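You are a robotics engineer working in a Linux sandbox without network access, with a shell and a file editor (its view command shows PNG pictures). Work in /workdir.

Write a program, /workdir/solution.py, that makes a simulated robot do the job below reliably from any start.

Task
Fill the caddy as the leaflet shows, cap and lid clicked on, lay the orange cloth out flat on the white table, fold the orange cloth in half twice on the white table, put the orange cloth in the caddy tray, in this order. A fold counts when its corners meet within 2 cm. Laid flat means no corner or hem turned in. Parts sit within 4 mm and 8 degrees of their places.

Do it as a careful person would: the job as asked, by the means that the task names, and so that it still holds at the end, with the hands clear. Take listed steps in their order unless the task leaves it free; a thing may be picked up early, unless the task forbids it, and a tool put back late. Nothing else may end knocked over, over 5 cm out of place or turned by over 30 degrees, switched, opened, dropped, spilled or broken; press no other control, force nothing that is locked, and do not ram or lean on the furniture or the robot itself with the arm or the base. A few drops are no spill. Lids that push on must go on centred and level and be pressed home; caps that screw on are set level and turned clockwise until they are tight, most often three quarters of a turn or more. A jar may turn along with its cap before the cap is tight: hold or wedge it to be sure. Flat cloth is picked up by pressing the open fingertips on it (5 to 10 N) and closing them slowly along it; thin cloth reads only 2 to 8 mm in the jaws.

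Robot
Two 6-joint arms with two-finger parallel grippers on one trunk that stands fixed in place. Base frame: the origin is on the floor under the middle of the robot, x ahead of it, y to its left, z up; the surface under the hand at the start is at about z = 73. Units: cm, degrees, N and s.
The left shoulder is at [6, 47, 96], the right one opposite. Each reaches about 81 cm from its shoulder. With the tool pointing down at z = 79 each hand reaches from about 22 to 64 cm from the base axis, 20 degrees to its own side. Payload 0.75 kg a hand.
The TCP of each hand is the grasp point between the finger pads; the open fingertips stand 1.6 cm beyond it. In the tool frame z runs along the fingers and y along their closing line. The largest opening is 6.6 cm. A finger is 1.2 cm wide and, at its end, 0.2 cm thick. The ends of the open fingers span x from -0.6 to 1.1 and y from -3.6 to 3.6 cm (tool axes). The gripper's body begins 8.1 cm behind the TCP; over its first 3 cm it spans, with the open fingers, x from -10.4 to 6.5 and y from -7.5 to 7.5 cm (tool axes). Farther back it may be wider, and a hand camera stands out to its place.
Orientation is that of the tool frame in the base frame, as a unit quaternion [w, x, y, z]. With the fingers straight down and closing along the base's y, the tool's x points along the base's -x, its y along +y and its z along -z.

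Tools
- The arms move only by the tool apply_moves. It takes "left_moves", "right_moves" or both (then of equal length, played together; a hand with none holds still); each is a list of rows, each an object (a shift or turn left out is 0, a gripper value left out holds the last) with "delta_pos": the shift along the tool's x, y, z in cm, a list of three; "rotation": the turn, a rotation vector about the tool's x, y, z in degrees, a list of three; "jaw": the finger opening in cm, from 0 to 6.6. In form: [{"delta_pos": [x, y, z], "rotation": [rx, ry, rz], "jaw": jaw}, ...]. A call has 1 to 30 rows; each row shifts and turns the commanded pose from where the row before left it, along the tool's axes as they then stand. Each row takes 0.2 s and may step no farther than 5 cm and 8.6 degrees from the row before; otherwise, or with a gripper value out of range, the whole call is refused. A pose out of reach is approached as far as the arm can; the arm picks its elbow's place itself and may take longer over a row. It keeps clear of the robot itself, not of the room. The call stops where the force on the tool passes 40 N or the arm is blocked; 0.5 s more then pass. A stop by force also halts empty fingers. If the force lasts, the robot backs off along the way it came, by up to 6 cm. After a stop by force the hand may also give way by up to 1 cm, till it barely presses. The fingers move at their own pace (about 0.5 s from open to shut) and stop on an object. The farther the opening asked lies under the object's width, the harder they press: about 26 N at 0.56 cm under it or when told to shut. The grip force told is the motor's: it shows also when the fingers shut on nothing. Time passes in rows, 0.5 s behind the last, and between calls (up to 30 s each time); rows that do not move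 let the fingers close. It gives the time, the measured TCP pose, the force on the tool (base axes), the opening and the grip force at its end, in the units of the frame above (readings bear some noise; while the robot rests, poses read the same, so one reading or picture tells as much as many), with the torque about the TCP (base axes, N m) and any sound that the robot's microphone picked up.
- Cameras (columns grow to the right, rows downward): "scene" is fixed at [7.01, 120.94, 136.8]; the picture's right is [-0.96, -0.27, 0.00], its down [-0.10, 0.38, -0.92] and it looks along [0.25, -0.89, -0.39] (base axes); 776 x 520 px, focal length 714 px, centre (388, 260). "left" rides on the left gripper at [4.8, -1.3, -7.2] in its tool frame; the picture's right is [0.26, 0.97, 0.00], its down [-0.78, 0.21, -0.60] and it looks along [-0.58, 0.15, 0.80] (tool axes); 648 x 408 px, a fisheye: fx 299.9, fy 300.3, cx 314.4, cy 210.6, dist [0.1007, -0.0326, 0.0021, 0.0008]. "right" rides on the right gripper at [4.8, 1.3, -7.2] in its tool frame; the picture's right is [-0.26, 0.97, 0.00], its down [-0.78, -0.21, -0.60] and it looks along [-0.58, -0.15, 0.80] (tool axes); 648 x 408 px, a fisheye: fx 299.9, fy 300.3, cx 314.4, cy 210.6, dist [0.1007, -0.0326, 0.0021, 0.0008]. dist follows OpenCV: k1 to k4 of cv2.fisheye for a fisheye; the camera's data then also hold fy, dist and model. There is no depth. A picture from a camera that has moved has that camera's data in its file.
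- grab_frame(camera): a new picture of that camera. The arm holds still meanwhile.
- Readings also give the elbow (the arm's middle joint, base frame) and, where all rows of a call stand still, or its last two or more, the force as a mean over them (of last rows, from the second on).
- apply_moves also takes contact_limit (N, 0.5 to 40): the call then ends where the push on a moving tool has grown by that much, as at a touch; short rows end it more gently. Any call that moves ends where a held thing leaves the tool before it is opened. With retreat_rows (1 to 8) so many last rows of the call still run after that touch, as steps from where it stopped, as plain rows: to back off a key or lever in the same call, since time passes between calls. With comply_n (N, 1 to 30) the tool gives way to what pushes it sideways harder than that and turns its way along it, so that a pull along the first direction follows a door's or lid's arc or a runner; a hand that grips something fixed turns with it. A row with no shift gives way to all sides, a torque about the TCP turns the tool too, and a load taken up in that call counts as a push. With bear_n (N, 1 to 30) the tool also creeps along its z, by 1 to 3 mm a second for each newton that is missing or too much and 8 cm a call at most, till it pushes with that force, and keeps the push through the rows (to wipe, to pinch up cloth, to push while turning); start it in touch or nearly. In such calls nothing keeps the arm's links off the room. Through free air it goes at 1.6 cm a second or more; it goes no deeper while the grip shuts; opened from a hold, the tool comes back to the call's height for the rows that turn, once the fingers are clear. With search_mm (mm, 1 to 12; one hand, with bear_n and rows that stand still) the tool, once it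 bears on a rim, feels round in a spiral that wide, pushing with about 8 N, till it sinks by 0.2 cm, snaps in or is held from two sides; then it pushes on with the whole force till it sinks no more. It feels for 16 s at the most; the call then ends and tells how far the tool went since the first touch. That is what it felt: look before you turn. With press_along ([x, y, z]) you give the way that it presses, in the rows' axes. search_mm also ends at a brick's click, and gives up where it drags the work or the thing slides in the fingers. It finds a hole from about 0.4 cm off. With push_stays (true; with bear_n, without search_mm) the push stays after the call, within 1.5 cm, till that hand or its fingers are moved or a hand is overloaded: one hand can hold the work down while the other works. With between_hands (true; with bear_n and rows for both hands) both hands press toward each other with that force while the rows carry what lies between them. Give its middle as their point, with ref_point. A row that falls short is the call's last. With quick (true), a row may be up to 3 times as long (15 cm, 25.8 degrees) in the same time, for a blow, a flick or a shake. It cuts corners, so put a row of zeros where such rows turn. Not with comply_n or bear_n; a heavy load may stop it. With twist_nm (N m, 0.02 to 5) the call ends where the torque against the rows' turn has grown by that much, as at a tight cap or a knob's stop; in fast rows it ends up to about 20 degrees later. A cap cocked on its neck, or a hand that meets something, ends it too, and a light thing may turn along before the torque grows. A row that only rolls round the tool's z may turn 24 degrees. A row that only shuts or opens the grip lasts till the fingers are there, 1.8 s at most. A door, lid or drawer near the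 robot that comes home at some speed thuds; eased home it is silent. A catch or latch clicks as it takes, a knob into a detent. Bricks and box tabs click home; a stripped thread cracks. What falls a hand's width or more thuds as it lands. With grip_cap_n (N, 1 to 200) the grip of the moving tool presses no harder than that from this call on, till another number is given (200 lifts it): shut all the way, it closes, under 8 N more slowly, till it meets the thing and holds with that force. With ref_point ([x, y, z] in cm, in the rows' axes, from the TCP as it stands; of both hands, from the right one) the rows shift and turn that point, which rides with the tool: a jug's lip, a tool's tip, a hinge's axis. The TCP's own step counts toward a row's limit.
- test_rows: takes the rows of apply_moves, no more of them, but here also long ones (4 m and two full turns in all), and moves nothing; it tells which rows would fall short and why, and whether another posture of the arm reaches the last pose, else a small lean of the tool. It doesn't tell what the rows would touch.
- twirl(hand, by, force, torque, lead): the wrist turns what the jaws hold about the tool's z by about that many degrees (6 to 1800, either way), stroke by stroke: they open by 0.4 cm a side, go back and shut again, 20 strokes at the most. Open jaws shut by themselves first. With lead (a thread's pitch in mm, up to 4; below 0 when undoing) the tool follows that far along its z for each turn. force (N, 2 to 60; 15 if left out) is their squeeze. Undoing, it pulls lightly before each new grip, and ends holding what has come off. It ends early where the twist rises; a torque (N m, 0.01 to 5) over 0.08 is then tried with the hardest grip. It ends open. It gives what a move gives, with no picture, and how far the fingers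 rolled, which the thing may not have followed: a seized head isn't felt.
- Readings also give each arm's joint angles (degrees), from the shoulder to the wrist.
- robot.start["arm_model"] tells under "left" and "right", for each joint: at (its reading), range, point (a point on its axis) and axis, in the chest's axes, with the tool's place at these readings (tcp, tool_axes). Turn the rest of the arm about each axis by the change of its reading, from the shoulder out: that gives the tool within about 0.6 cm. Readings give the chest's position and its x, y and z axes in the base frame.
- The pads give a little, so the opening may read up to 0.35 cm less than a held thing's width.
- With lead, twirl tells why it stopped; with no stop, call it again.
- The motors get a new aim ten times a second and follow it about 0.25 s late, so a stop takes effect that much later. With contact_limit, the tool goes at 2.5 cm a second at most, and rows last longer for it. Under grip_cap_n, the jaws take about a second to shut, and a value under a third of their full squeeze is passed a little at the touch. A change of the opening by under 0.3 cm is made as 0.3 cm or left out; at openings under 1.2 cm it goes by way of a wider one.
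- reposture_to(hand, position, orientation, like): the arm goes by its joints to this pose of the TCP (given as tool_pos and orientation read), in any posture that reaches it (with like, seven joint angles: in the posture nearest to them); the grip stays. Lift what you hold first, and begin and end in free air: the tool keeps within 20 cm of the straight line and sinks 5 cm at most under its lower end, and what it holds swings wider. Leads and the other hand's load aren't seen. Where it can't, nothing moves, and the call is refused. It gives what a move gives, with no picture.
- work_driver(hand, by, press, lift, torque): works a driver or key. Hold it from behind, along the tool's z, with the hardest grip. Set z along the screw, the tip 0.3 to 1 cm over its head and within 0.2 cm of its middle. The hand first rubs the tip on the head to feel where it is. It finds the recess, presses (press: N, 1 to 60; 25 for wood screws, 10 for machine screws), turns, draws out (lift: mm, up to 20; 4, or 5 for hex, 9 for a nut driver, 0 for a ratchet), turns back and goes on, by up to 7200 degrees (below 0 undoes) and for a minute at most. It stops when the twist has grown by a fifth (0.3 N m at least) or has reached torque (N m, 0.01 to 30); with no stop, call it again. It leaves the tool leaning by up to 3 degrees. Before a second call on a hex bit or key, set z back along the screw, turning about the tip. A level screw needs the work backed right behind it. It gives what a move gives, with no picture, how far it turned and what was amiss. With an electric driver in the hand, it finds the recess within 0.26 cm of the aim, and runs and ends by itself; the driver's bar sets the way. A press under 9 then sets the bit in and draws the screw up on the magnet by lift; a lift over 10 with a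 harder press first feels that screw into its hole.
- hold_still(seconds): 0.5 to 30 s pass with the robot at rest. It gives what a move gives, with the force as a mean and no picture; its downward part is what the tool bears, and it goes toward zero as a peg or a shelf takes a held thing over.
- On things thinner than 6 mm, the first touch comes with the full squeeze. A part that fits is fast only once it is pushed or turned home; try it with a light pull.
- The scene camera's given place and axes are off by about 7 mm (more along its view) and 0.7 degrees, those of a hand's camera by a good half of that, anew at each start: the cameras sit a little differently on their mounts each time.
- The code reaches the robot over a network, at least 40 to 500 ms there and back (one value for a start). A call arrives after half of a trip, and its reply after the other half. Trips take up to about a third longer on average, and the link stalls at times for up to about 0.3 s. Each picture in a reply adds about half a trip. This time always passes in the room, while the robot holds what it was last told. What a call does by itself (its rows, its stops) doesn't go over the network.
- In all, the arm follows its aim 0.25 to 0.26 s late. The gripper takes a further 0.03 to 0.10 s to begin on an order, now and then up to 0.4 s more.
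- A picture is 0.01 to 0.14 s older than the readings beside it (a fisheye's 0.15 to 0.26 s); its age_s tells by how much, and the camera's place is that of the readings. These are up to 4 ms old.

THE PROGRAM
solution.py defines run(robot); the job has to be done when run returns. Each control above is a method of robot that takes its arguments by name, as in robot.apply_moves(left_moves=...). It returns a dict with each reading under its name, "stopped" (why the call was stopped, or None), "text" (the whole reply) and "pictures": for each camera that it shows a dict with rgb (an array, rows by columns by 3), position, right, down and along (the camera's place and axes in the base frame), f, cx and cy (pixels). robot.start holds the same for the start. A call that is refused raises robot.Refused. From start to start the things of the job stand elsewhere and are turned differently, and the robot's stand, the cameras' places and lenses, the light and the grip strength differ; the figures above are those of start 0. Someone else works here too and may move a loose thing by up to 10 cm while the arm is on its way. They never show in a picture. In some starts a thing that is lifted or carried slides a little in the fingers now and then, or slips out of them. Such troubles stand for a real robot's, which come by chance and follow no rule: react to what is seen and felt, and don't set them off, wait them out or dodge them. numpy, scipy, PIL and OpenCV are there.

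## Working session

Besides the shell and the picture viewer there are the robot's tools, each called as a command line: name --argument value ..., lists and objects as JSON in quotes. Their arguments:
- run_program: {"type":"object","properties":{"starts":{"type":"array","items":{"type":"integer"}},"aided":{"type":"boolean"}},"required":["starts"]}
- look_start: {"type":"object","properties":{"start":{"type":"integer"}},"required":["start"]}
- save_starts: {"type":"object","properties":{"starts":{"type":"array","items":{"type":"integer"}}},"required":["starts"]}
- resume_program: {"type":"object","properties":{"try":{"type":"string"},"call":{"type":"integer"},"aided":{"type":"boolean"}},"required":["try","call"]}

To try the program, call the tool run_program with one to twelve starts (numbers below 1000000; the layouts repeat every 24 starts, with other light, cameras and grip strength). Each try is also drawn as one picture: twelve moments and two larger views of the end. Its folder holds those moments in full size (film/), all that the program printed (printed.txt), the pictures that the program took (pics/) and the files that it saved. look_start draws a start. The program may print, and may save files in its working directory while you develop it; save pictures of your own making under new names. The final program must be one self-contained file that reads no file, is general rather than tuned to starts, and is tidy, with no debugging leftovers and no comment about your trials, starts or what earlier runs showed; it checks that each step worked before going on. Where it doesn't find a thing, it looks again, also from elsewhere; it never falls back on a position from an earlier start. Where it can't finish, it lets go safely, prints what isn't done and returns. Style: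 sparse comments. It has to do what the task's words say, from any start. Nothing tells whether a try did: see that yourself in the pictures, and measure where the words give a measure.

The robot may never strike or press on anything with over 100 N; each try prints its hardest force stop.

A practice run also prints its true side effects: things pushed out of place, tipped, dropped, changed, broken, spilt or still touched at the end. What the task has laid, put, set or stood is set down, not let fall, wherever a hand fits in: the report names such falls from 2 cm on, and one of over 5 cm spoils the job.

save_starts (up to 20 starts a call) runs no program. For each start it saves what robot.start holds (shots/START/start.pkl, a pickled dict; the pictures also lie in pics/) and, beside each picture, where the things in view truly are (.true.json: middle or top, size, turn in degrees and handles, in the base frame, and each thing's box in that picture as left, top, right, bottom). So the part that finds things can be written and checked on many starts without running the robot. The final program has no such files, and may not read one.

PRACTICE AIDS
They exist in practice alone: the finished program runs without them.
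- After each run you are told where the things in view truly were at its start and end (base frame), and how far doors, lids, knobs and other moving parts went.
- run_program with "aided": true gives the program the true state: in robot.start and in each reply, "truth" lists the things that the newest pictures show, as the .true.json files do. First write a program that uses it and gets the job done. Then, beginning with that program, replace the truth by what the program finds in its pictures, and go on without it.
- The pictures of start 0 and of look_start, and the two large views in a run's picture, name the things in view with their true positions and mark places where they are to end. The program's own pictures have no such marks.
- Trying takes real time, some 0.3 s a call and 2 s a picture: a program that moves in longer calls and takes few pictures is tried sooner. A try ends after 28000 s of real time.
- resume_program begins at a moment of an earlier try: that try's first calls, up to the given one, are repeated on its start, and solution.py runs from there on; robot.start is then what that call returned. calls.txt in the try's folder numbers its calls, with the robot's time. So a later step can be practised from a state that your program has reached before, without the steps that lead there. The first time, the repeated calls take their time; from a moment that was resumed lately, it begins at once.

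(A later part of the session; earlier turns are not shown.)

```bash
cd /workdir && ls && wc -l src/*.py exp/*.py && cat src/a_core.py src/d_arm.py
```

```text
exp
mk.sh
old
pics
runs
shots
solution.py
src
start0
tmp
    79 src/a_core.py
   135 src/b_view.py
   355 src/c_models.py
   289 src/d_arm.py
   148 src/e_cell.py
   111 src/f_sheet.py
   309 src/g_cloth.py
   109 src/h_fold.py
   317 src/i_fill.py
    29 exp/c1.py
    24 exp/c2.py
    58 exp/c3.py
    22 exp/c4.py
    32 exp/c5.py
    48 exp/clothlog.py
    74 exp/common.py
    17 exp/e1.py
    17 exp/e2.py
    26 exp/e3.py
    51 exp/f1.py
    43 exp/f2.py
    45 exp/f3.py
    51 exp/f4.py
    83 exp/f5.py
    65 exp/f6.py
   105 exp/f7.py
    19 exp/f8.py
    20 exp/g1.py
    12 exp/p1.py
    14 exp/p2.py
    33 exp/scoop.py
  2740 total
import itertools
import math

import cv2
import numpy as np
from scipy import ndimage
from scipy.optimize import least_squares
from scipy.spatial.transform import Rotation

UP = np.array([0.0, 0.0, 1.0])
TABLE = 73.0
UPPER_ARM, FOREARM, HAND, LOWEST_RISE = 30.59, 30.0, 19.97, 8.7


class Trouble(Exception):
    """A step that cannot be finished."""


def vec(*a):
    return np.array(a, float)


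def norm(v):
    return float(np.linalg.norm(v))


def unit(v):
    return np.asarray(v, float) / max(norm(v), 1e-9)


def capped(v, length):
    return unit(v) * min(norm(v), length)


def at(xy, z):
    return vec(xy[0], xy[1], z)


def wrap(a, period=360.0):
    return (a + period / 2) % period - period / 2


def heading(v):
    return math.degrees(math.atan2(v[1], v[0]))


def toward(angle):
    return vec(math.cos(math.radians(angle)), math.sin(math.radians(angle)))


def turn(rotvec_deg):
    return Rotation.from_rotvec(np.radians(rotvec_deg)).as_matrix()


def turn_of(matrix):
    return np.degrees(Rotation.from_matrix(matrix).as_rotvec())


def tipped(tilt):
    return turn([tilt[1], -tilt[0], 0])


def attitude(yaw, tilt=(0, 0)):
    """Tool axes. The camera looks toward yaw; the fingers are tipped toward tilt, by its length in degrees."""
    return tipped(tilt) @ turn([0, 0, yaw]) @ np.diag([-1.0, 1.0, -1.0])


def angles_of(R):
    tilt = math.degrees(math.acos(np.clip(-R[2, 2], -1, 1))) * unit(R[:2, 2])
    return heading(-(tipped(tilt).T @ R)[:, 0]), tilt


def pose(p, yaw, tilt=(0, 0)):
    """A hand's pose as six numbers that may be interpolated."""
    return np.r_[p, yaw, tilt].astype(float)


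def axes(q):
    return attitude(q[3], q[4:])


# ---------------------------------------------------------------- the arms

def raised(q, by):
    return q + vec(0, 0, by, 0, 0, 0)


def tip_of(q):
    return q[:3] + axes(q) @ PAD


def tip_pose(p, yaw, tilt=(0, 0)):
    return pose(p - attitude(yaw, tilt) @ PAD, yaw, tilt)


def clearance(q, gap, balls):
    """Least distance from the hand at a pose to balls (x, y, z, radius)."""
    x, y, z = ((balls[:, :3] - q[:3]) @ axes(q)).T
    y, back = np.abs(y), np.clip(PAD[2] - z, 0, 7)

    def box(x0, x1, y0, y1, end):
        return np.linalg.norm([np.maximum(np.maximum(x0 - x, x - x1), 0), np.maximum(np.maximum(y0 - y, y - y1), 0),
                               np.maximum(z - end, 0)], axis=0)

    fingers = box(-0.16 - 0.4 * back, 0.83 + 0.31 * back, gap / 2, gap / 2 + 0.25 + 0.41 * back, PAD[2])
    body = np.minimum.reduce([box(-3.5, 3.5, 0, 7.5, -8), box(-10.4, 0, 0, 3.2, -8), box(0, 6.5, 0, 3.2, -6.3)])
    return float((np.minimum(fingers, body) - balls[:, 3]).min())


def hand_balls(q):
    balls = np.array([(0, 0, -1, 2.8), (0, 0, -5.5, 4), (0, 5, -10, 3), (0, -5, -10, 3), (-7.5, 0, -11, 3.3),
                      (4, 0, -9, 2.8), (0, 0, -12, 4.5), (0, 0, -19, 4.5)])
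    return np.column_stack([q[:3] + balls[:, :3] @ axes(q).T, balls[:, 3]])


class Arm:
    """One arm. Poses are true ones: the readings, corrected for the offsets of the joints."""
    PLAY = vec(0.28, 0.8, 0.4, 0.22, 0.17, 0.4)  # degrees by which friction lets each joint trail its command
    SAG = vec(0, -0.4, 0, 0, 0, 0)

    def __init__(self, rig, side):
        self.rig, self.side, self.sign = rig, side, 1 if side == 'left' else -1
        self.shoulder = vec(*rig.robot.start['arm_model'][side]['point'][1]) + rig.robot.start['chest position']
        self.mount = Mount(side)
        self.offsets, self.sag = np.zeros(6), self.SAG
        self.read(rig.robot.start)
        self.sync()

    def read(self, reply):
        w, x, y, z = reply[self.side + '_orientation']
        self.reading = vec(*reply[self.side + '_tool_pos']), Rotation.from_quat([x, y, z, w]).as_matrix()
        self.gap, self.force = reply[self.side + '_finger_gap'], vec(*reply[self.side + '_force'])

    def sync(self):
        self.command = self.reading

    def bound_drift(self):
        """In free air the command lies no farther from the reading than load and friction can hold the arm."""
        lag = self.joints_to(*self.command)
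        excess = self.levers(*self.reading) @ (lag - np.clip(lag, self.SAG - self.PLAY - 0.9, self.SAG + self.PLAY + 0.9))
        self.command = self.command[0] - excess[:3], turn(-excess[3:]) @ self.command[1]
        self.sag = np.clip(np.clip(self.SAG, lag - self.PLAY, lag + self.PLAY), -1.1, 1.1)

    def links(self, p, R):
        """Wrist and elbow from the shoulder, and the axes of the six joints, with the tool at a pose."""
        wrist = p - HAND * R[:, 2] - self.shoulder
        out, side = unit(wrist[:2]), unit(vec(-wrist[1], wrist[0], 0))
        bent = math.degrees(math.acos(min(1.0, norm(wrist) / (UPPER_ARM + FOREARM))))
        r, z = UPPER_ARM * toward(heading((norm(wrist[:2]), wrist[2])) + bent)
        forearm = unit(wrist - at(r * out, z))
        return wrist, at(r * out, z), np.array([UP, side, side, forearm, unit(np.cross(forearm, R[:, 2])), R[:, 2]])

    def levers(self, p, R):
        """The shift and the turn of the tool for a degree of each joint."""
        wrist, elbow, joints = self.links(p, R)
        arms = p - self.shoulder - np.array([0 * wrist, 0 * wrist, elbow, wrist, wrist, wrist])
        return np.hstack([np.radians(np.cross(joints, arms)), joints]).T

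    def true(self, p, R):
        error = self.levers(p, R) @ self.offsets
        return p + error[:3], turn(error[3:]) @ R

    def told(self, q, rounds=3):
        """What the robot reads when the hand is truly at a pose."""
        goal = p, R = q[:3], axes(q)
        for _ in range(rounds):
            error = self.levers(p, R) @ self.offsets
            p, R = goal[0] - error[:3], turn(-error[3:]) @ goal[1]
        return p, R

    def as_pose(self, p, R):
        yaw, tilt = angles_of(R)
        return pose(p, self.yaw_at(p, yaw), tilt)

    @property
    def now(self):
        return self.as_pose(*self.true(*self.reading))

    @property
    def aim(self):
        return self.as_pose(*self.true(*self.command))

    @property
    def tip(self):
        return tip_of(self.now)

    def azimuth(self, p):
        return heading(p[:2] - self.shoulder[:2])

    def yaw_at(self, p, yaw):
        return self.azimuth(p) + wrap(yaw - self.azimuth(p))

    def spare(self, q):
        """By about how many cm a pose lies within reach and within the wrist's ranges."""
        p, R = self.told(q, 1)
        wrist, _, (_, side, _, forearm, hinge, along) = self.links(p, R)
        bend, roll = (math.degrees(math.acos(np.clip(c, -1, 1))) for c in (forearm @ along, hinge @ side))
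        yaw = q[3] - self.azimuth(q)
        spin = yaw + wrap(heading((hinge @ R[:, 1], -hinge @ R[:, 0])) - yaw)
        r, z = norm(wrist[:2]), wrist[2]
        outer = UPPER_ARM + FOREARM - norm(wrist)
        if heading((r, z)) < LOWEST_RISE and r > UPPER_ARM:
            outer = FOREARM - norm(vec(r, z) - UPPER_ARM * toward(LOWEST_RISE))
        return min(outer, norm(wrist) - 16, (bend - 15) / 5, (124 - bend) / 3, (140 - roll) / 8, (172 - abs(spin)) / 5)

    def eased(self, q, spare=1.0, most=70):
        """The pose, leaned outward about the fingertips as far as is needed to reach it."""
        tip, best = tip_of(q), (self.spare(q), q)
        for lean in np.arange(1.5, min(most, 38 + 3 * (tip[2] - TABLE)) - norm(q[4:]), 1.5):
            if best[0] >= spare:
                break
            leaned = tip_pose(tip, q[3], q[4:] + lean * toward(self.azimuth(tip)))
            best = max(best, (self.spare(leaned), leaned), key=lambda option: option[0])
        return best[1]

    def tip_at(self, p, yaw=None, tilt=(0, 0)):
        return self.eased(tip_pose(p, self.azimuth(p) if yaw is None else self.yaw_at(p, yaw), tilt))

    def viewing(self, target, height, yaw, tilt=(0, 0)):
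        """A pose that shows the target just short of the gap between the fingers, the camera so far above it."""
        R = attitude(yaw, tilt)
        ray = R @ self.mount.R @ vec(0, -0.25, 1)
        return pose(target + ray * height / ray[2] - R @ self.mount.p, yaw, tilt)

    def rows(self, poses, jaw=None):
        rows = []
        for q in poses:
            (p0, R0), (p, R) = self.command, self.told(q)
            shift, spin = capped((p - p0) @ R0, 4.98), capped(turn_of(R0.T @ R), 8.55)
            row = {'delta_pos': shift.tolist(), 'rotation': spin.tolist()}
            rows.append(row if jaw is None else dict(row, jaw=float(jaw)))
            self.command = p0 + R0 @ shift, R0 @ turn(spin)
        return rows

    def go(self, *way, **options):
        return self.rig.go({self: way}, **options)

    def fly(self, *way, **options):
        """A long move through free air; by the joints if the wrist cannot follow the straight way."""
        stopped = self.go(*way, step=4.8, rest=1, **options)
        if stopped == 'out of reach':
            p, R = self.told(raised(way[-1], max(0, TABLE + 22 - way[-1][2])))
            try:
                self.read(self.rig.robot.reposture_to(hand=self.side, position=p.tolist(), like=[0, 20, 0, 80, 0, 80, 0],
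                                                      orientation=np.roll(Rotation.from_matrix(R).as_quat(), 1).tolist()))
            except self.rig.robot.Refused:
                return stopped
            self.sync()
            stopped = self.go(way[-1], rest=1, **options)
        self.bound_drift()
        return stopped

    def joints_to(self, p, R):
        return np.linalg.solve(self.levers(*self.reading), np.r_[p - self.reading[0], turn_of(R @ self.reading[1].T)])

    def led(self, q):
        """The way to a near pose, each joint given the lead that its friction and its load take up."""
        wanted = self.joints_to(*self.told(q))
        lead = self.levers(*self.reading) @ (self.sag + self.PLAY * np.clip(wanted / 0.1, -1, 1))
        return [self.as_pose(end[:3] + lead[:3], turn(lead[3:]) @ axes(end)) for end in (self.now, q)]

    def learn_sag(self, before):
        moved, lag = -self.joints_to(*before), self.joints_to(*self.command)
        sag = self.sag + np.where(np.abs(moved) > 0.3, 0.6, 0) * (lag - self.PLAY * np.sign(moved) - self.sag)
        self.sag = np.clip(np.clip(sag, lag - self.PLAY, lag + self.PLAY), -1.1, 1.1)

    def creep(self, q, step=0.4, free=True):
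        return self.rig.creep({self: q}, step, free)

    def settle(self, q, within, tries=3):
        for _ in range(tries):
            self.creep(q, max(0.3, norm(q[:3] - self.now[:3]) / 4))
            miss = tip_of(q) - self.tip
            if norm(miss[:2]) < within and abs(miss[2]) < 0.25:
                return

    def note_settle(self, *a):
        pass

    def jaw(self, opening, **options):
        return self.go(self.aim, jaw=opening, **options)

    def press(self, force, poses=(), rest=0, jaws=(), **options):
        """Bears down with a force: at rest, then through poses, then while the jaws move."""
        along = -axes(self.aim)[2]
        down = self.command[1] @ along
        rows = [{}] * rest + self.rows(poses) + [{'jaw': float(j), 'delta_pos': [0, 0, 0.002]} for j in jaws]
        stopped = self.rig.play({self: rows}, bear_n=force, press_along=along.tolist(), **options)
        if not stopped:
            p, R = self.command
            self.command = p + down * ((self.reading[0] - p) @ down + 0.2 + force / 15), R
        return stopped

    def unload(self):
        """Ends a push: the stop at a touch makes the robot take the measured pose as its command."""
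        self.rig.play({self: [{'delta_pos': (-0.3 * UP @ self.command[1]).tolist()}] * 8}, contact_limit=0.5)
        self.sync()

    def look(self):
        return self.placed(View(self.rig.robot.grab_frame(camera=self.side)['pictures'][self.side]))

    def placed(self, view):
        if self.mount.share < 0.85 and self.gap > 6:
            self.mount.measure(view, self.gap)
        view.arm, view.reading, view.whole = self, self.reading, view.clear
        view.clear = view.clear & ~self.mount.fingers(view, self.gap)
        return self.reckon(view)

    def reckon(self, view, error=np.zeros(6)):
        """Sets a view's pose by the readings that it was taken at."""
        p, R = self.true(*view.reading)
        R = turn(error[3:]) @ R
        view.R, view.p = R @ self.mount.R, p + error[:3] + R @ self.mount.p
        return view

    def error_in(self, view):
        """By how much the readings miss a view that was placed by the caddy."""
        R = view.R @ self.mount.R.T
        return np.r_[view.p - R @ self.mount.p - view.reading[0], turn_of(R @ view.reading[1].T)]


def in_steps(paths, cm, degrees):
    fine = {arm: path[:1] for arm, path in paths.items()}
    for goals in list(zip(*paths.values()))[1:]:
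        spans = [goal - fine[arm][-1] for arm, goal in zip(paths, goals)]
        n = max(1, *(math.ceil(max(norm(s[:3]) / cm, norm(s[3:]) / degrees)) for s in spans))
        for arm, span in zip(paths, spans):
            fine[arm] += [fine[arm][-1] + span * k / n for k in range(1, n + 1)]
    return fine


class Rig:
    def __init__(self, robot):
        self.robot = robot
        self.left, self.right = Arm(self, 'left'), Arm(self, 'right')
        self.arms = (self.left, self.right)
        self.heard, self.clicked = '', False

    def go(self, ways, step=4.0, jaw=None, rest=0, **options):
        """Moves hands through equally many poses, in time with each other. Gives why it stopped, or None."""
        paths = in_steps({arm: [arm.aim, *way] for arm, way in ways.items()}, step, 7.0)
        paths = in_steps({arm: path[:1] + [arm.eased(q, 0.5) for q in path[1:]] for arm, path in paths.items()}, 4.9, 8.2)
        return self.play({arm: arm.rows(path[1:] + [path[-1]] * rest, jaw) for arm, path in paths.items()}, **options)

    def creep(self, goals, step, free=True):
        """A short, slow and exact move. free: nothing is touched on the way."""
        before = {arm: arm.reading for arm in goals}
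        stopped = self.go({arm: arm.led(q) for arm, q in goals.items()}, step=step)
        for arm, q in goals.items():
            if free and not stopped:
                arm.learn_sag(before[arm])
            arm.note_settle(tip_of(q) - arm.tip)
        return stopped

    def play(self, rows, **options):
        self.heard = ''
        for k in range(0, max(map(len, rows.values())), 30):
            reply = self.robot.apply_moves(**{arm.side + '_moves': r[k:k + 30] for arm, r in rows.items()}, **options)
            self.heard += reply['text']
            self.clicked |= any(word in str(reply.get('heard')) for word in ('snap', 'click'))
            stopped = reply['stopped'] or ('out of reach' if 'out of reach' in reply['text'] else None)
            for arm in self.arms:
                arm.read(reply)
                if arm in rows and stopped:
                    arm.sync()
            if stopped:
                return stopped
        return None
```

```bash
cd /workdir && cat src/g_cloth.py
```

```text
# ---------------------------------------------------------------- taking hold of the cloth

class Grip:
    """A hand's hold near a corner of the cloth. along leads from the corner along an edge, inward away from that edge.

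    skew is how far the fingers' closing line is turned for the sake of reach, spin how far the cloth is turned once lifted.
    """

    def __init__(self, arm, corner, along, inward, spin=0.0, layers=1):
        self.arm, self.corner, self.along, self.inward, self.spin, self.layers = arm, corner, along, inward, spin, layers
        self.q, self.level = None, 0.0

    def follow(self, sheet, within):
        seen = sheet.corner_near(self.corner, within)
        self.corner = seen.p if seen else self.corner

    def plan(self, sheet, balls, front, attempt=0):
        """Chooses a pose on the table, near the one chosen before if there is one. Tells whether it found one."""
        arm, before, self.cost = self.arm, self.q, math.inf
        for skew in self.SKEWS:
            closing = self.closing() + skew
            middle, opening, misfit = self.place(sheet, toward(closing), attempt)
            if middle[0] - opening / 2 * abs(toward(closing)[0]) < front + 0.3:
                continue
            for yaw in (arm.yaw_at(middle, closing + s) for s in (-90, 90)):
                twist = abs(self.hanging_yaw(yaw, skew) + 45 * arm.sign)
                if twist > 145 or before is not None and abs(yaw - before[3]) > 35:
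                    continue
                for pitch in sorted(range(-36, 37, 2), key=abs):
                    cost = misfit + 0.025 * abs(pitch) + 0.02 * abs(skew) + 0.006 * twist
                    if cost >= self.cost:
                        break
                    q = tip_pose(at(middle, TABLE), yaw, pitch * toward(yaw))
                    if arm.spare(raised(q, -1)) > 0.6 and min(clearance(raised(q, z), opening, balls) for z in (0, 4)) > 0.8:
                        self.q, self.cost, self.skew, self.pitch, self.opening = q, cost, skew, pitch, opening
        return self.cost < 8

    def hanging_yaw(self, yaw, skew):
        return yaw + self.spin

    def pinned(self):
        pass


class Pinch(Grip):
    """Both fingertips stand on the cloth and gather its top layer."""
    SKEWS, ROLLS, FORCE, PARTING = sorted(range(-90, 90, 15), key=abs), (0, 0, 0), 8, 4.5

    def closing(self):
        return heading(self.along)

    def place(self, sheet, line, attempt):
        opening = 4.0 + 0.5 * attempt
        middles = self.corner + np.moveaxis(np.mgrid[-7:7.1:0.2, -7:7.1:0.2], 0, -1).reshape(-1, 2)
        inside = np.min([sheet.depth(middles + s * (opening / 2 + 0.1) * line + t * across(line))
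                         for s in (-1, 1) for t in (-0.5, 0.5)], axis=0)
        costs = np.linalg.norm(middles - self.corner - self.along, axis=1) + 5 * np.maximum(0.7 + 0.2 * attempt - inside, 0)
        return middles[costs.argmin()], opening, costs.min()


class Hem(Grip):
    """One finger pins the cloth while the other, on the table, pushes its edge up between them."""
    SKEWS, ROLLS, FORCE, PARTING = (0, 10, -10, 20, -20, 30, -30, 45, -45), (2, 0, 4), 14, 1.7

    def __init__(self, *args, inset=1.7, depth=2.5, **more):
        super().__init__(*args, **more)
        self.inset, self.depth = inset, depth

    def closing(self):
        return heading(self.inward)

    def hanging_yaw(self, yaw, skew):
        return yaw - skew + self.spin

    def place(self, sheet, line, attempt):
        pins = self.corner + self.depth * self.inward + np.arange(self.inset, self.inset + 5, 0.2)[:, None] * self.along
        k = int(np.argmax(sheet.depth(pins) > 1.0))
        steps = np.arange(0, 6, 0.05)
        outside = np.max([sheet.depth(pins[k] - steps[:, None] * line + t * across(line)) for t in (-0.6, 0, 0.6)], 0) < 0
        opening = steps[outside.argmax()] + 0.7
        return pins[k] - opening / 2 * line, opening, 2 + 0.2 * k if 2.4 < opening < 6 else math.inf

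    def pinned(self):
        """Notes which point of the cloth the inner finger stands on."""
        arm = self.arm
        self.level = arm.tip[2] - TABLE - 0.1 * self.layers
        self.follow(Sheet([arm.look()], level=arm.tip[2]), 2.0)
        point = arm.tip[:2] + self.opening / 2 * toward(self.closing() + self.skew) - self.corner
        self.depth, self.inset = point @ self.inward, point @ self.along

    def pose(self, p, z, lean, turned=0.0):
        """The hand over a point, leaned inward and turned from the way it took hold, and pitched as the reach asks."""
        yaw, line = self.q[3] + turned, toward(self.closing() + self.skew + turned)
        poses = [tip_pose(at(p, TABLE + self.level + z), yaw, lean * line + pitch * toward(yaw))
                 for pitch in sorted(range(-36, 37, 2), key=lambda pitch: abs(pitch - self.pitch))]
        return next((q for q in poses if self.arm.spare(q) > 0.7), max(poses, key=self.arm.spare))


class Handling:
    def __init__(self, cell):
        self.cell, self.left, self.right = cell, cell.left, cell.right
        self.middle, self.front = vec(46, cell.caddy.origin[1] + 26), None

    def survey(self):
        """The cloth's outline from high up, with both hands clear of it."""
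        for attempt in range(4):
            target = at(np.clip(self.middle, (36, -14), (50, 14)), TABLE)
            self.cell.go({arm: [raised(arm.aim, max(0, 82 - arm.aim[2])), arm.viewing(target, 48, -85 * arm.sign, (0, -7 * arm.sign))]
                          for arm in self.cell.arms}, step=4.8, jaw=6.6, rest=1)
            self.views = [[self.right.look()]]
            sheet = Sheet(*self.views)
            if not sheet.whole or self.front is None:
                self.views.insert(0, [self.left.look()])
                sheet = Sheet(*self.views)
            if self.front is None:
                self.front, _, self.right_end, self.left_end = self.cell.free_table(sum(self.views, self.cell.views))
            if sheet.found and (sheet.whole or attempt):
                self.middle = sheet.middle
                return sheet
            self.middle = sheet.middle if sheet.found else vec(40, (-14, 14, 0, 0)[attempt])
        raise Trouble('the cloth was not found')

    def plan(self, sheet, grips):
        balls = self.cell.obstacles()
        for grip in grips:
            if not grip.plan(sheet, balls, self.front):
                return False
            balls = np.vstack([balls, hand_balls(grip.q)])
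        return True

    def hover(self, grips):
        ways = {}
        for grip in grips:
            over = grip.arm.eased(raised(grip.q, 7))
            ways[grip.arm] = [grip.arm.eased(raised(over, np.clip(grip.arm.aim[2] - over[2], 0, 9))), over]
        self.cell.go(ways, step=4.8, jaw=4.5, rest=1)

    def grasp(self, grip):
        """Looks closely, presses and closes. Tells whether the hand holds the cloth."""
        arm = grip.arm
        for attempt, roll in enumerate(grip.ROLLS):
            sheet = Sheet(*self.views, [arm.look()], level=TABLE + 0.15 * grip.layers)
            grip.follow(sheet, 3.0)
            if not sheet.found or not grip.plan(sheet, self.cell.obstacles(), self.front, attempt):
                self.note_step('no plan', grip.arm.side, grip.cost)
                return False
            q = tip_pose(tip_of(grip.q), grip.q[3], grip.q[4:] + roll * toward(grip.closing() + grip.skew))
            arm.go(raised(q, 3), jaw=grip.opening)
            arm.creep(raised(q, 0.9), 0.7, isinstance(grip, Hem))
            arm.press(grip.FORCE + attempt, rest=4)
            grip.pinned()
            for _ in range(3):
                if not arm.press(grip.FORCE + attempt, jaws=np.r_[np.linspace(arm.gap, 0, int(arm.gap / 0.45) + 2)[1:], 0, 0]):
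                    break
            self.note_grasp(grip, attempt)
            if 0.07 < arm.gap < 1.4:
                return True
            arm.go(raised(arm.aim, 2), jaw=2.0)
            self.hover([grip])
        return False

    def take(self, grips):
        self.hover(grips)
        for k, grip in enumerate(grips):
            if not self.grasp(grip):
                self.let_go(grips[:k], vec(0, 0))
                return False
        return True

    def holding(self, grips):
        return all(grip.arm.gap > 0.07 for grip in grips)

    def let_go(self, grips, away):
        """Opens a little and draws the fingers back along themselves."""
        if grips:
            self.cell.play({grip.arm: [{'jaw': float(j), 'delta_pos': [0, 0, -0.002]} for j in np.linspace(1, grip.PARTING, 3)]
                            for grip in grips})
            self.cell.go({grip.arm: [grip.arm.aim + np.r_[at(out * away, 0) - back * axes(grip.arm.aim)[:, 2], 0, 0, 0]
                                     for back, out in ((1, 0.9), (3, 1.8), (7, 1.8))] for grip in grips}, step=1.5)

    def note_grasp(self, *a):
        pass

    def note_step(self, *a):
        pass


# ---------------------------------------------------------------- laying it out

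class Spreading(Handling):
    def __init__(self, cell):
        super().__init__(cell)
        self.doubtful, self.hems_only, self.chance = None, False, np.random.default_rng(1)

    def centre_for(self, width):
        """Where along the table a cloth of some width is within both hands' reach and clear of other things."""
        low, high = self.right_end + width / 2 + 6.5, self.left_end - width / 2 - 4
        return float(np.clip(5.5, low, high)) if low < high else (low + high) / 2

    def pairs(self, sheet, daring):
        """Grips for both hands to lift the cloth by, the likeliest first."""
        options, share = [], sheet.area / SIDE ** 2
        for a, b in itertools.permutations(sheet.corners, 2):
            length, line, edge = norm(b.p - a.p), unit(b.p - a.p), sheet.between(a, b)
            stray = np.abs((edge - a.p) @ across(line)).max()
            if share > 0.4 and 16 < length < SIDE + 2.5 and stray < 2.5 and len(edge) * sheet.STEP < 1.3 * length:
                doubtful = self.doubtful is not None and max(abs(c.p[0] - self.doubtful) for c in (a, b)) < 6
                score = (2 + (0.15 if share > 0.62 else 0.04) * min(length - 26, 0) + 0.4 * (a.trueness + b.trueness)
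                         - 0.1 * stray - (0.35 if share > 0.62 else 1) * doubtful)
                ends = [(a, line, across(line)), (b, -line, across(line))]
            elif length > 11 and a.index < b.index:
                score = length / 40 + sum(0.2 * np.clip((130 - c.angle) / 40, 0, 1) - 0.06 * min(c.blunt, 2) for c in (a, b))
                ends = [(c, c.sides[0], across(c.sides[0])) if c.runs[0] > c.runs[1] else (c, c.sides[1], -across(c.sides[1]))
                        for c in (a, b)]
            else:
                continue
            options.append((score + 0.15 * abs(line[1]) + daring * self.chance.normal(), ends))
        for _, ends in sorted(options, key=lambda option: -option[0])[:8]:
            ends.sort(key=lambda end: -end[0].p[1])
            for (a, b), hems in itertools.product((ends, ends[::-1]), (True, False)):
                spin = wrap(90 - heading(a[0].p - b[0].p))
                if abs(spin) < 105:
                    yield [(Hem if hems and (self.hems_only or share > 0.62 and c.trueness > 0.3) else Pinch)(arm, c.p, *ways, spin)
                           for arm, (c, *ways) in zip(self.cell.arms, (a, b))]

    def abreast(self, grips, span, x, z):
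        """Poses of both hands that hold the cloth across the table, leaned apart as far as they need to be."""
        y = self.centre_for(span + 3.5)
        for lean in range(0, 40, 4):
            poses = {g.arm: g.arm.tip_at(vec(x, y + g.arm.sign * span / 2, TABLE + z), g.hanging_yaw(g.q[3], g.skew),
                                         (0, -g.arm.sign * lean)) for g in grips}
            if clearance(poses[self.left], 0.2, hand_balls(poses[self.right])) > 2:
                break
        return poses

    def carry(self, grips, span, way, step=3.0):
        poses = [self.abreast(grips, span, self.front + x, z) for x, z in way]
        return self.cell.go({grip.arm: [p[grip.arm] for p in poses] for grip in grips}, step) is None and self.holding(grips)

    def spread(self, grips):
        """Lifts the cloth, draws it taut, and trails it over the table's edge, which wipes it smooth."""
        span = norm((self.left.tip - self.right.tip)[:2]) - 1
        self.cell.go({arm: [raised(arm.aim, 8), (raised(arm.aim, 30) + q) / 2, q] for arm, q in self.abreast(grips, span, self.front + 7, 30).items()})
        while span < 36 and self.holding(grips):
            wanted = span + 2.2
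            self.carry(grips, wanted, [(7, 30)])
            span = min(wanted, norm(self.left.tip - self.right.tip) + 0.5)
            if wanted - span > 0.7:
                span -= 1.1
                break
        self.note_step('taut', span)
        end = np.interp(span, (28, 32), (SIDE + np.interp(self.front, (25, 30), (0.8, -1)), 23))
        if self.holding(grips) and self.carry(grips, span, [(-4, 30), (-4, 30), (-4, 30), (-4, 13)], 2.5):
            self.note_step('hang')
            self.carry(grips, span, [(8, 10), (end - 8, 5.5), (end - 2.5, 2), (end, 0.8)])
            self.note_step('laid')
        else:
            self.carry(grips, span, [(4, 28), (end - 4, 1)])
        self.doubtful, self.middle = self.front + end, vec(self.front + 16, self.centre_for(span + 3.5))
        self.let_go(grips, vec(1, 0))

    def shake_out(self, sheet):
        """Lifts the cloth by one corner and trails it across the middle of the table."""
        grips = [(Hem if self.hems_only else Pinch)(arm, c.p, c.sides[0], across(c.sides[0]))
                 for c in sheet.corners for arm in self.cell.arms]
        sharpness = np.repeat([c.angle / 30 + self.chance.normal() / 2 for c in sheet.corners], 2)
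        options = [(grip.cost + cost, k) for k, (grip, cost) in enumerate(zip(grips, sharpness)) if self.plan(sheet, [grip])]
        if not options:
            return False
        grip = grips[min(options)[1]]
        arm, y = grip.arm, self.centre_for(36)
        self.cell.park(*[other for other in self.cell.arms if other is not arm])
        if not self.take([grip]):
            return False
        way = [arm.tip_at(vec(self.front + x, y + arm.sign * side, TABLE + z))
               for x, side, z in ((19, -8, 38), (19, -6, 31), (17, 7, 17), (15, 14, 4), (14.5, 15, 0.6))]
        arm.go(raised(arm.aim, 8), raised(arm.aim, 22), *way)
        self.let_go([grip], vec(0, arm.sign))
        self.doubtful, self.middle = None, vec(self.front + 17, y)
        return True

    def is_flat(self, sheet, slack=0.0):
        corners, stray = sheet.quad()
        if stray > 1.1 + slack or sheet.area < (0.94 - 0.04 * slack) * SIDE ** 2:
            return False
        sides, diagonals = (np.linalg.norm(corners - np.roll(corners, k, 0), axis=1) for k in (1, 2))
        return sides.min() > SIDE - 1.1 - slack and diagonals.min() > 1.414 * SIDE - 1.5 - slack and corners[:, 0].min() > self.front

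    def lay_flat(self, ready):
        """Lifts and lays the cloth till it lies flat and ready(sheet) gives something, which is returned."""
        areas = []
        for lift in range(16):
            sheet = self.survey()
            areas.append(sheet.area / SIDE ** 2)
            result = self.is_flat(sheet, min(0.7, 0.2 * sum(area > 0.9 for area in areas[:-1]))) and ready(sheet)
            if result:
                return result
            stuck = len(areas) > 3 and max(areas[-3:]) < min(areas[-4] + 0.05, 0.62)
            grips = not stuck and next((pair for pair in self.pairs(sheet, 0.03 * lift) if self.plan(sheet, pair)), None)
            if grips and self.take(grips):
                self.spread(grips)
                self.hems_only = False
            elif not grips and self.shake_out(sheet):
                areas, self.hems_only = [], False
            else:
                self.hems_only = not self.hems_only
        raise Trouble('the cloth would not lie flat')
```

```bash
cd /workdir && cat src/h_fold.py src/f_sheet.py
```

```text
# ---------------------------------------------------------------- folding it and putting it away

def in_order(corners):
    """Near right, near left, far right and far left corner."""
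    corners = corners[np.argsort(corners[:, 0])]
    return [p for pair in (corners[:2], corners[2:]) for p in pair[np.argsort(pair[:, 1])]]


def box_of(sheet):
    return in_order(cv2.boxPoints(cv2.minAreaRect(np.float32(sheet.outline))).astype(float))


class Folding(Spreading):
    LEAN = 25

    def turn_over(self, hems, targets):
        """Takes hems and carries them over, till their corners lie on the targets."""
        if not self.take(hems):
            return False

        def poses(over, height):
            goals = {}
            for hem, target in zip(hems, targets):
                flap = SIDE / 2 - hem.depth
                start, end = (corner + hem.inset * hem.along + s * hem.depth * hem.inward for corner, s in ((hem.corner, 1), (target, -1)))
                p = start + over * (end - start)
                lean = min(self.LEAN * over ** 1.5, 5 * (p[0] - 27) if hem.inward[0] < -0.5 else 90)
                goals[hem.arm] = hem.pose(p, max(height * flap, 1.2), -lean, -2 * over * hem.skew)
            return goals

        def through(*way):
            way = [poses(*point) for point in way]
            self.cell.go({hem.arm: [goals[hem.arm] for goals in way] for hem in hems}, step=2.2, rest=1)

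        through((0.02, 0.2), (0.1, 0.42), (0.27, 0.72), (0.5, 0.98))
        self.note_step('top')
        for point in ((0.66, 0.73), (0.81, 0.48)):
            through(point)
            for k, hem in enumerate(hems):
                seen = Sheet([hem.arm.look()], level=TABLE + hem.level + 0.15 * hem.layers).corner_near(targets[k], 1.8)
                self.note_step('land %s target %s seen %s' % (hem.arm.side[0], targets[k].round(1), seen and (seen.p.round(1), round(seen.angle))))
                targets[k] = seen.p if seen and abs(seen.angle - 90) < 20 else targets[k]
        self.cell.creep(poses(0.95, 0.23), 1.2)
        self.cell.creep(poses(1, 0), 0.6)
        self.note_step('down', [tip_of(q).round(1) for q in poses(1, 0).values()])
        held = self.holding(hems)
        self.let_go(hems, hems[0].inward)
        return held

    def first_fold(self, sheet):
        """The far hems and the near corners, if the cloth lies so that it can be folded."""
        near_right, near_left, far_right, far_left = in_order(sheet.quad()[0])
        line = unit(far_left - far_right + near_left - near_right)
        hems = [Hem(arm, corner, -arm.sign * line, across(line)) for arm, corner in zip(self.cell.arms, (far_left, far_right))]
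        placed = line[1] > 0.97 and abs(sheet.middle[1] - self.centre_for(SIDE)) < 3 and sheet.middle[0] < self.front + 20
        return placed and self.plan(sheet, hems) and (hems, [near_left, near_right])

    def second_fold(self, sheet):
        """Turns the right end over onto the left one, like a page."""
        source, target, _, _ = box_of(sheet)
        way = unit(target - source)
        hem = Hem(self.left, source, -across(way), way, layers=2, inset=5.5, depth=3.0)
        self.cell.park(self.right)
        return self.plan(sheet, [hem]) and self.turn_over([hem], [target])

    def folded(self, sheet, length):
        """Whether the outline is that of an evenly folded cloth."""
        a, b, c, _ = box_of(sheet)
        self.note_step('box %.2f x %.2f fill %.3f' % (norm(b - a), norm(c - a), sheet.area / norm(b - a) / norm(c - a)))
        return -2.2 < norm(b - a) - length < 1.8 and -2 < norm(c - a) - SIDE / 2 < 1.5 and sheet.area > 0.82 * norm(b - a) * norm(c - a)

    def stow(self, sheet):
        """Takes the cloth by its last fold and trails it over the tray's wall."""
        corner, loose, far, _ = box_of(sheet)
        way, arm = unit(loose - corner), self.right
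        hem = Hem(arm, corner, -across(way), way, layers=4, inset=norm(far - corner) / 2 - 0.5, depth=3.3)
        self.cell.park(self.left)
        self.cell.find_caddy(arm)
        if not self.plan(sheet, [hem]) or not self.take([hem]):
            return False
        caddy = self.cell.caddy
        x, y = hem.inset - norm(far - corner) / 2, hem.depth - norm(loose - corner) / 2
        turned = wrap(caddy.yaw + 90 - heading(way))
        arm.go(hem.pose(arm.tip[:2] - 1.5 * way, 3, 10), step=1.5)
        self.note_step('stow up')
        hem.pitch = 14
        for ahead, z in ((min(24, caddy.local(arm.tip)[1] - 6), 5.5), (9, 6.5), (1, 5.5), (y - 1.2, 2.2)):
            arm.go(hem.pose(caddy.world([x, ahead, 0]), z, self.LEAN, turned), step=2.2)
            self.note_step('stow')
        self.let_go([hem], -toward(caddy.yaw + 90) / 2)
        self.middle = caddy.origin[:2]
        return True

    def finish(self):
        for _ in range(4):
            hems, targets = self.lay_flat(self.first_fold)
            self.note_step('FLAT')
            self.turn_over(hems, targets)
            self.middle, self.doubtful = self.middle - (SIDE / 4, 0), self.middle[0]
            sheet = self.survey()
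            if self.folded(sheet, SIDE):
                self.second_fold(sheet)
                self.doubtful = None
                sheet = self.survey()
                if self.folded(sheet, SIDE / 2) and self.stow(sheet):
                    return
        raise Trouble('the cloth would not fold evenly')


# ---------------------------------------------------------------- the cloth as seen from above

SIDE = 27.0


def across(v):
    return vec(-v[1], v[0])


def angle_between(a, b):
    return abs(wrap(heading(a) - heading(b)))


def line_through(points):
    middle = points.mean(0)
    along = np.linalg.svd(points - middle, full_matrices=False)[2][0]
    return middle, along * np.sign(along @ (points[-1] - points[0]))


class Corner:
    """A convex corner of an outline. Its sides lead ahead and back along the outline and stay straight for runs."""

    def __init__(self, outline, index):
        self.index, self.sides, self.runs, middles = index, [], [], []
        for way in (1, -1):
            points = outline[(index + way * np.arange(len(outline) // 2)) % len(outline)]
            end = 14
            for _ in range(4):
                middle, along = line_through(points[3:min(max(end - 3, 14), 40)])
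                end = 3 + int(np.argmax(np.r_[np.abs((points[3:] - middle) @ across(along)) > 0.7, True]))
            middles.append(middle)
            self.sides.append(along)
            self.runs.append(norm(points[end - 1] - points[0]))
        self.angle = angle_between(*self.sides)
        self.p = outline[index]
        meet = middles[0] + self.sides[0] * np.linalg.lstsq(np.column_stack(self.sides), middles[1] - middles[0], None)[0][0]
        self.blunt = norm(meet - self.p)
        if self.blunt < 1.2:
            self.p = meet
        self.trueness = math.exp(-((self.angle - 88) / 18) ** 2 - (self.blunt / 1.2) ** 2) * min(1, min(self.runs) / 6)


class Sheet:
    """The cloth's outline. Each later group of views overrides the earlier ones where it sees."""
    CELL, STEP, LOW = 0.2, 0.25, vec(18, -62)

    def __init__(self, *groups, level=TABLE + 0.15):
        grid = self.LOW + self.CELL * np.moveaxis(np.indices((290, 580)), 0, -1)
        points = np.dstack([grid, np.full(grid.shape[:2], level)])
        shown = np.full(grid.shape[:2], np.nan, np.float32)
        for views in groups:
            least = np.fmin.reduce([self.cloth_in(view, points) for view in views])
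            shown = np.where(np.isnan(least), shown, least)
        self.unseen = np.isnan(shown)
        labels, n = ndimage.label(cv2.morphologyEx((shown > 0.42).view(np.uint8), cv2.MORPH_OPEN, np.ones((3, 3), np.uint8)))
        sizes = np.bincount(labels.ravel(), minlength=2)[1:]
        self.found = sizes.max() * self.CELL ** 2 > 12
        self.corners, self.whole = [], False
        if not self.found:
            return
        self.mask = ndimage.binary_fill_holes(labels == 1 + sizes.argmax())
        self.mask |= (shown > 0.42) & ndimage.binary_dilation(self.mask, iterations=3)
        self.whole = not (ndimage.binary_dilation(self.mask, iterations=2) & ~self.mask & self.unseen).any()
        self.area = self.mask.sum() * self.CELL ** 2
        self.middle = grid[self.mask].mean(0)
        self.inside = np.float32(self.CELL * np.where(self.mask, ndimage.distance_transform_edt(self.mask) - 0.5,
                                                      0.5 - ndimage.distance_transform_edt(~self.mask)))
        contours = cv2.findContours(self.mask.view(np.uint8), cv2.RETR_EXTERNAL, cv2.CHAIN_APPROX_NONE)[0]
        ring = self.LOW + self.CELL * ndimage.gaussian_filter1d(max(contours, key=len)[:, 0, ::-1] * 1.0, 1, 0, mode='wrap')
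        if cv2.contourArea(np.float32(ring), True) < 0:
            ring = ring[::-1]
        ring = np.vstack([ring, ring[:1]])
        along = np.r_[0, np.cumsum(np.linalg.norm(np.diff(ring, axis=0), axis=1))]
        self.outline = np.column_stack([np.interp(np.arange(0, along[-1], self.STEP), along, c) for c in ring.T])
        ahead, back = np.roll(self.outline, -9, 0) - self.outline, self.outline - np.roll(self.outline, 9, 0)
        bend = wrap(np.degrees(np.arctan2(ahead[:, 1], ahead[:, 0]) - np.arctan2(back[:, 1], back[:, 0])))
        peaks = (bend > 28) & (bend == ndimage.maximum_filter1d(bend, 15, mode='wrap'))
        self.corners = [Corner(self.outline, k) for k in np.flatnonzero(peaks)]

    @staticmethod
    def cloth_in(view, points):
        """How orange each point looks; not a number where something dark or the picture's edge hides it."""
        hue, saturation, value = np.moveaxis(view.hsv, -1, 0)
        orange = saturation * np.clip(2 - np.abs(wrap(hue - COLOURS['orange'][0])) / 9, 0, 1)
        dark = cv2.dilate(((value < 0.42) & (saturation < 0.3)).view(np.uint8), np.ones((5, 5), np.uint8)) > 0
        px = view.pixels(points)
        hidden = (sample(dark.view(np.uint8), px, cv2.INTER_NEAREST) > 0) | ~view.sees(px)
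        return np.where(hidden, np.nan, sample(np.float32(orange), px))

    def depth(self, points):
        """How far points lie inside the outline."""
        return sample(self.inside, ((np.asarray(points) - self.LOW) / self.CELL)[..., ::-1])

    def between(self, a, b):
        """The outline from one corner ahead to another."""
        return np.roll(self.outline, -a.index, 0)[:(b.index - a.index) % len(self.outline) + 1]

    def corner_near(self, p, within):
        near = [c for c in self.corners if norm(c.p - p) < within]
        return min(near, key=lambda c: norm(c.p - p) + abs(c.angle - 88) / 30, default=None)

    def quad(self):
        """The four corners that span most of the cloth, anticlockwise, and how far the outline strays from them."""
        if len(self.corners) < 4:
            return None, 99.0
        best = max(itertools.combinations(self.corners, 4), key=lambda cs: cv2.contourArea(np.float32([c.p for c in cs])))
        stray = max(np.abs((self.between(a, b) - a.p) @ across(unit(b.p - a.p))).max()
                    for a, b in zip(best, best[1:] + best[:1]))
        return np.array([c.p for c in best]), stray
```

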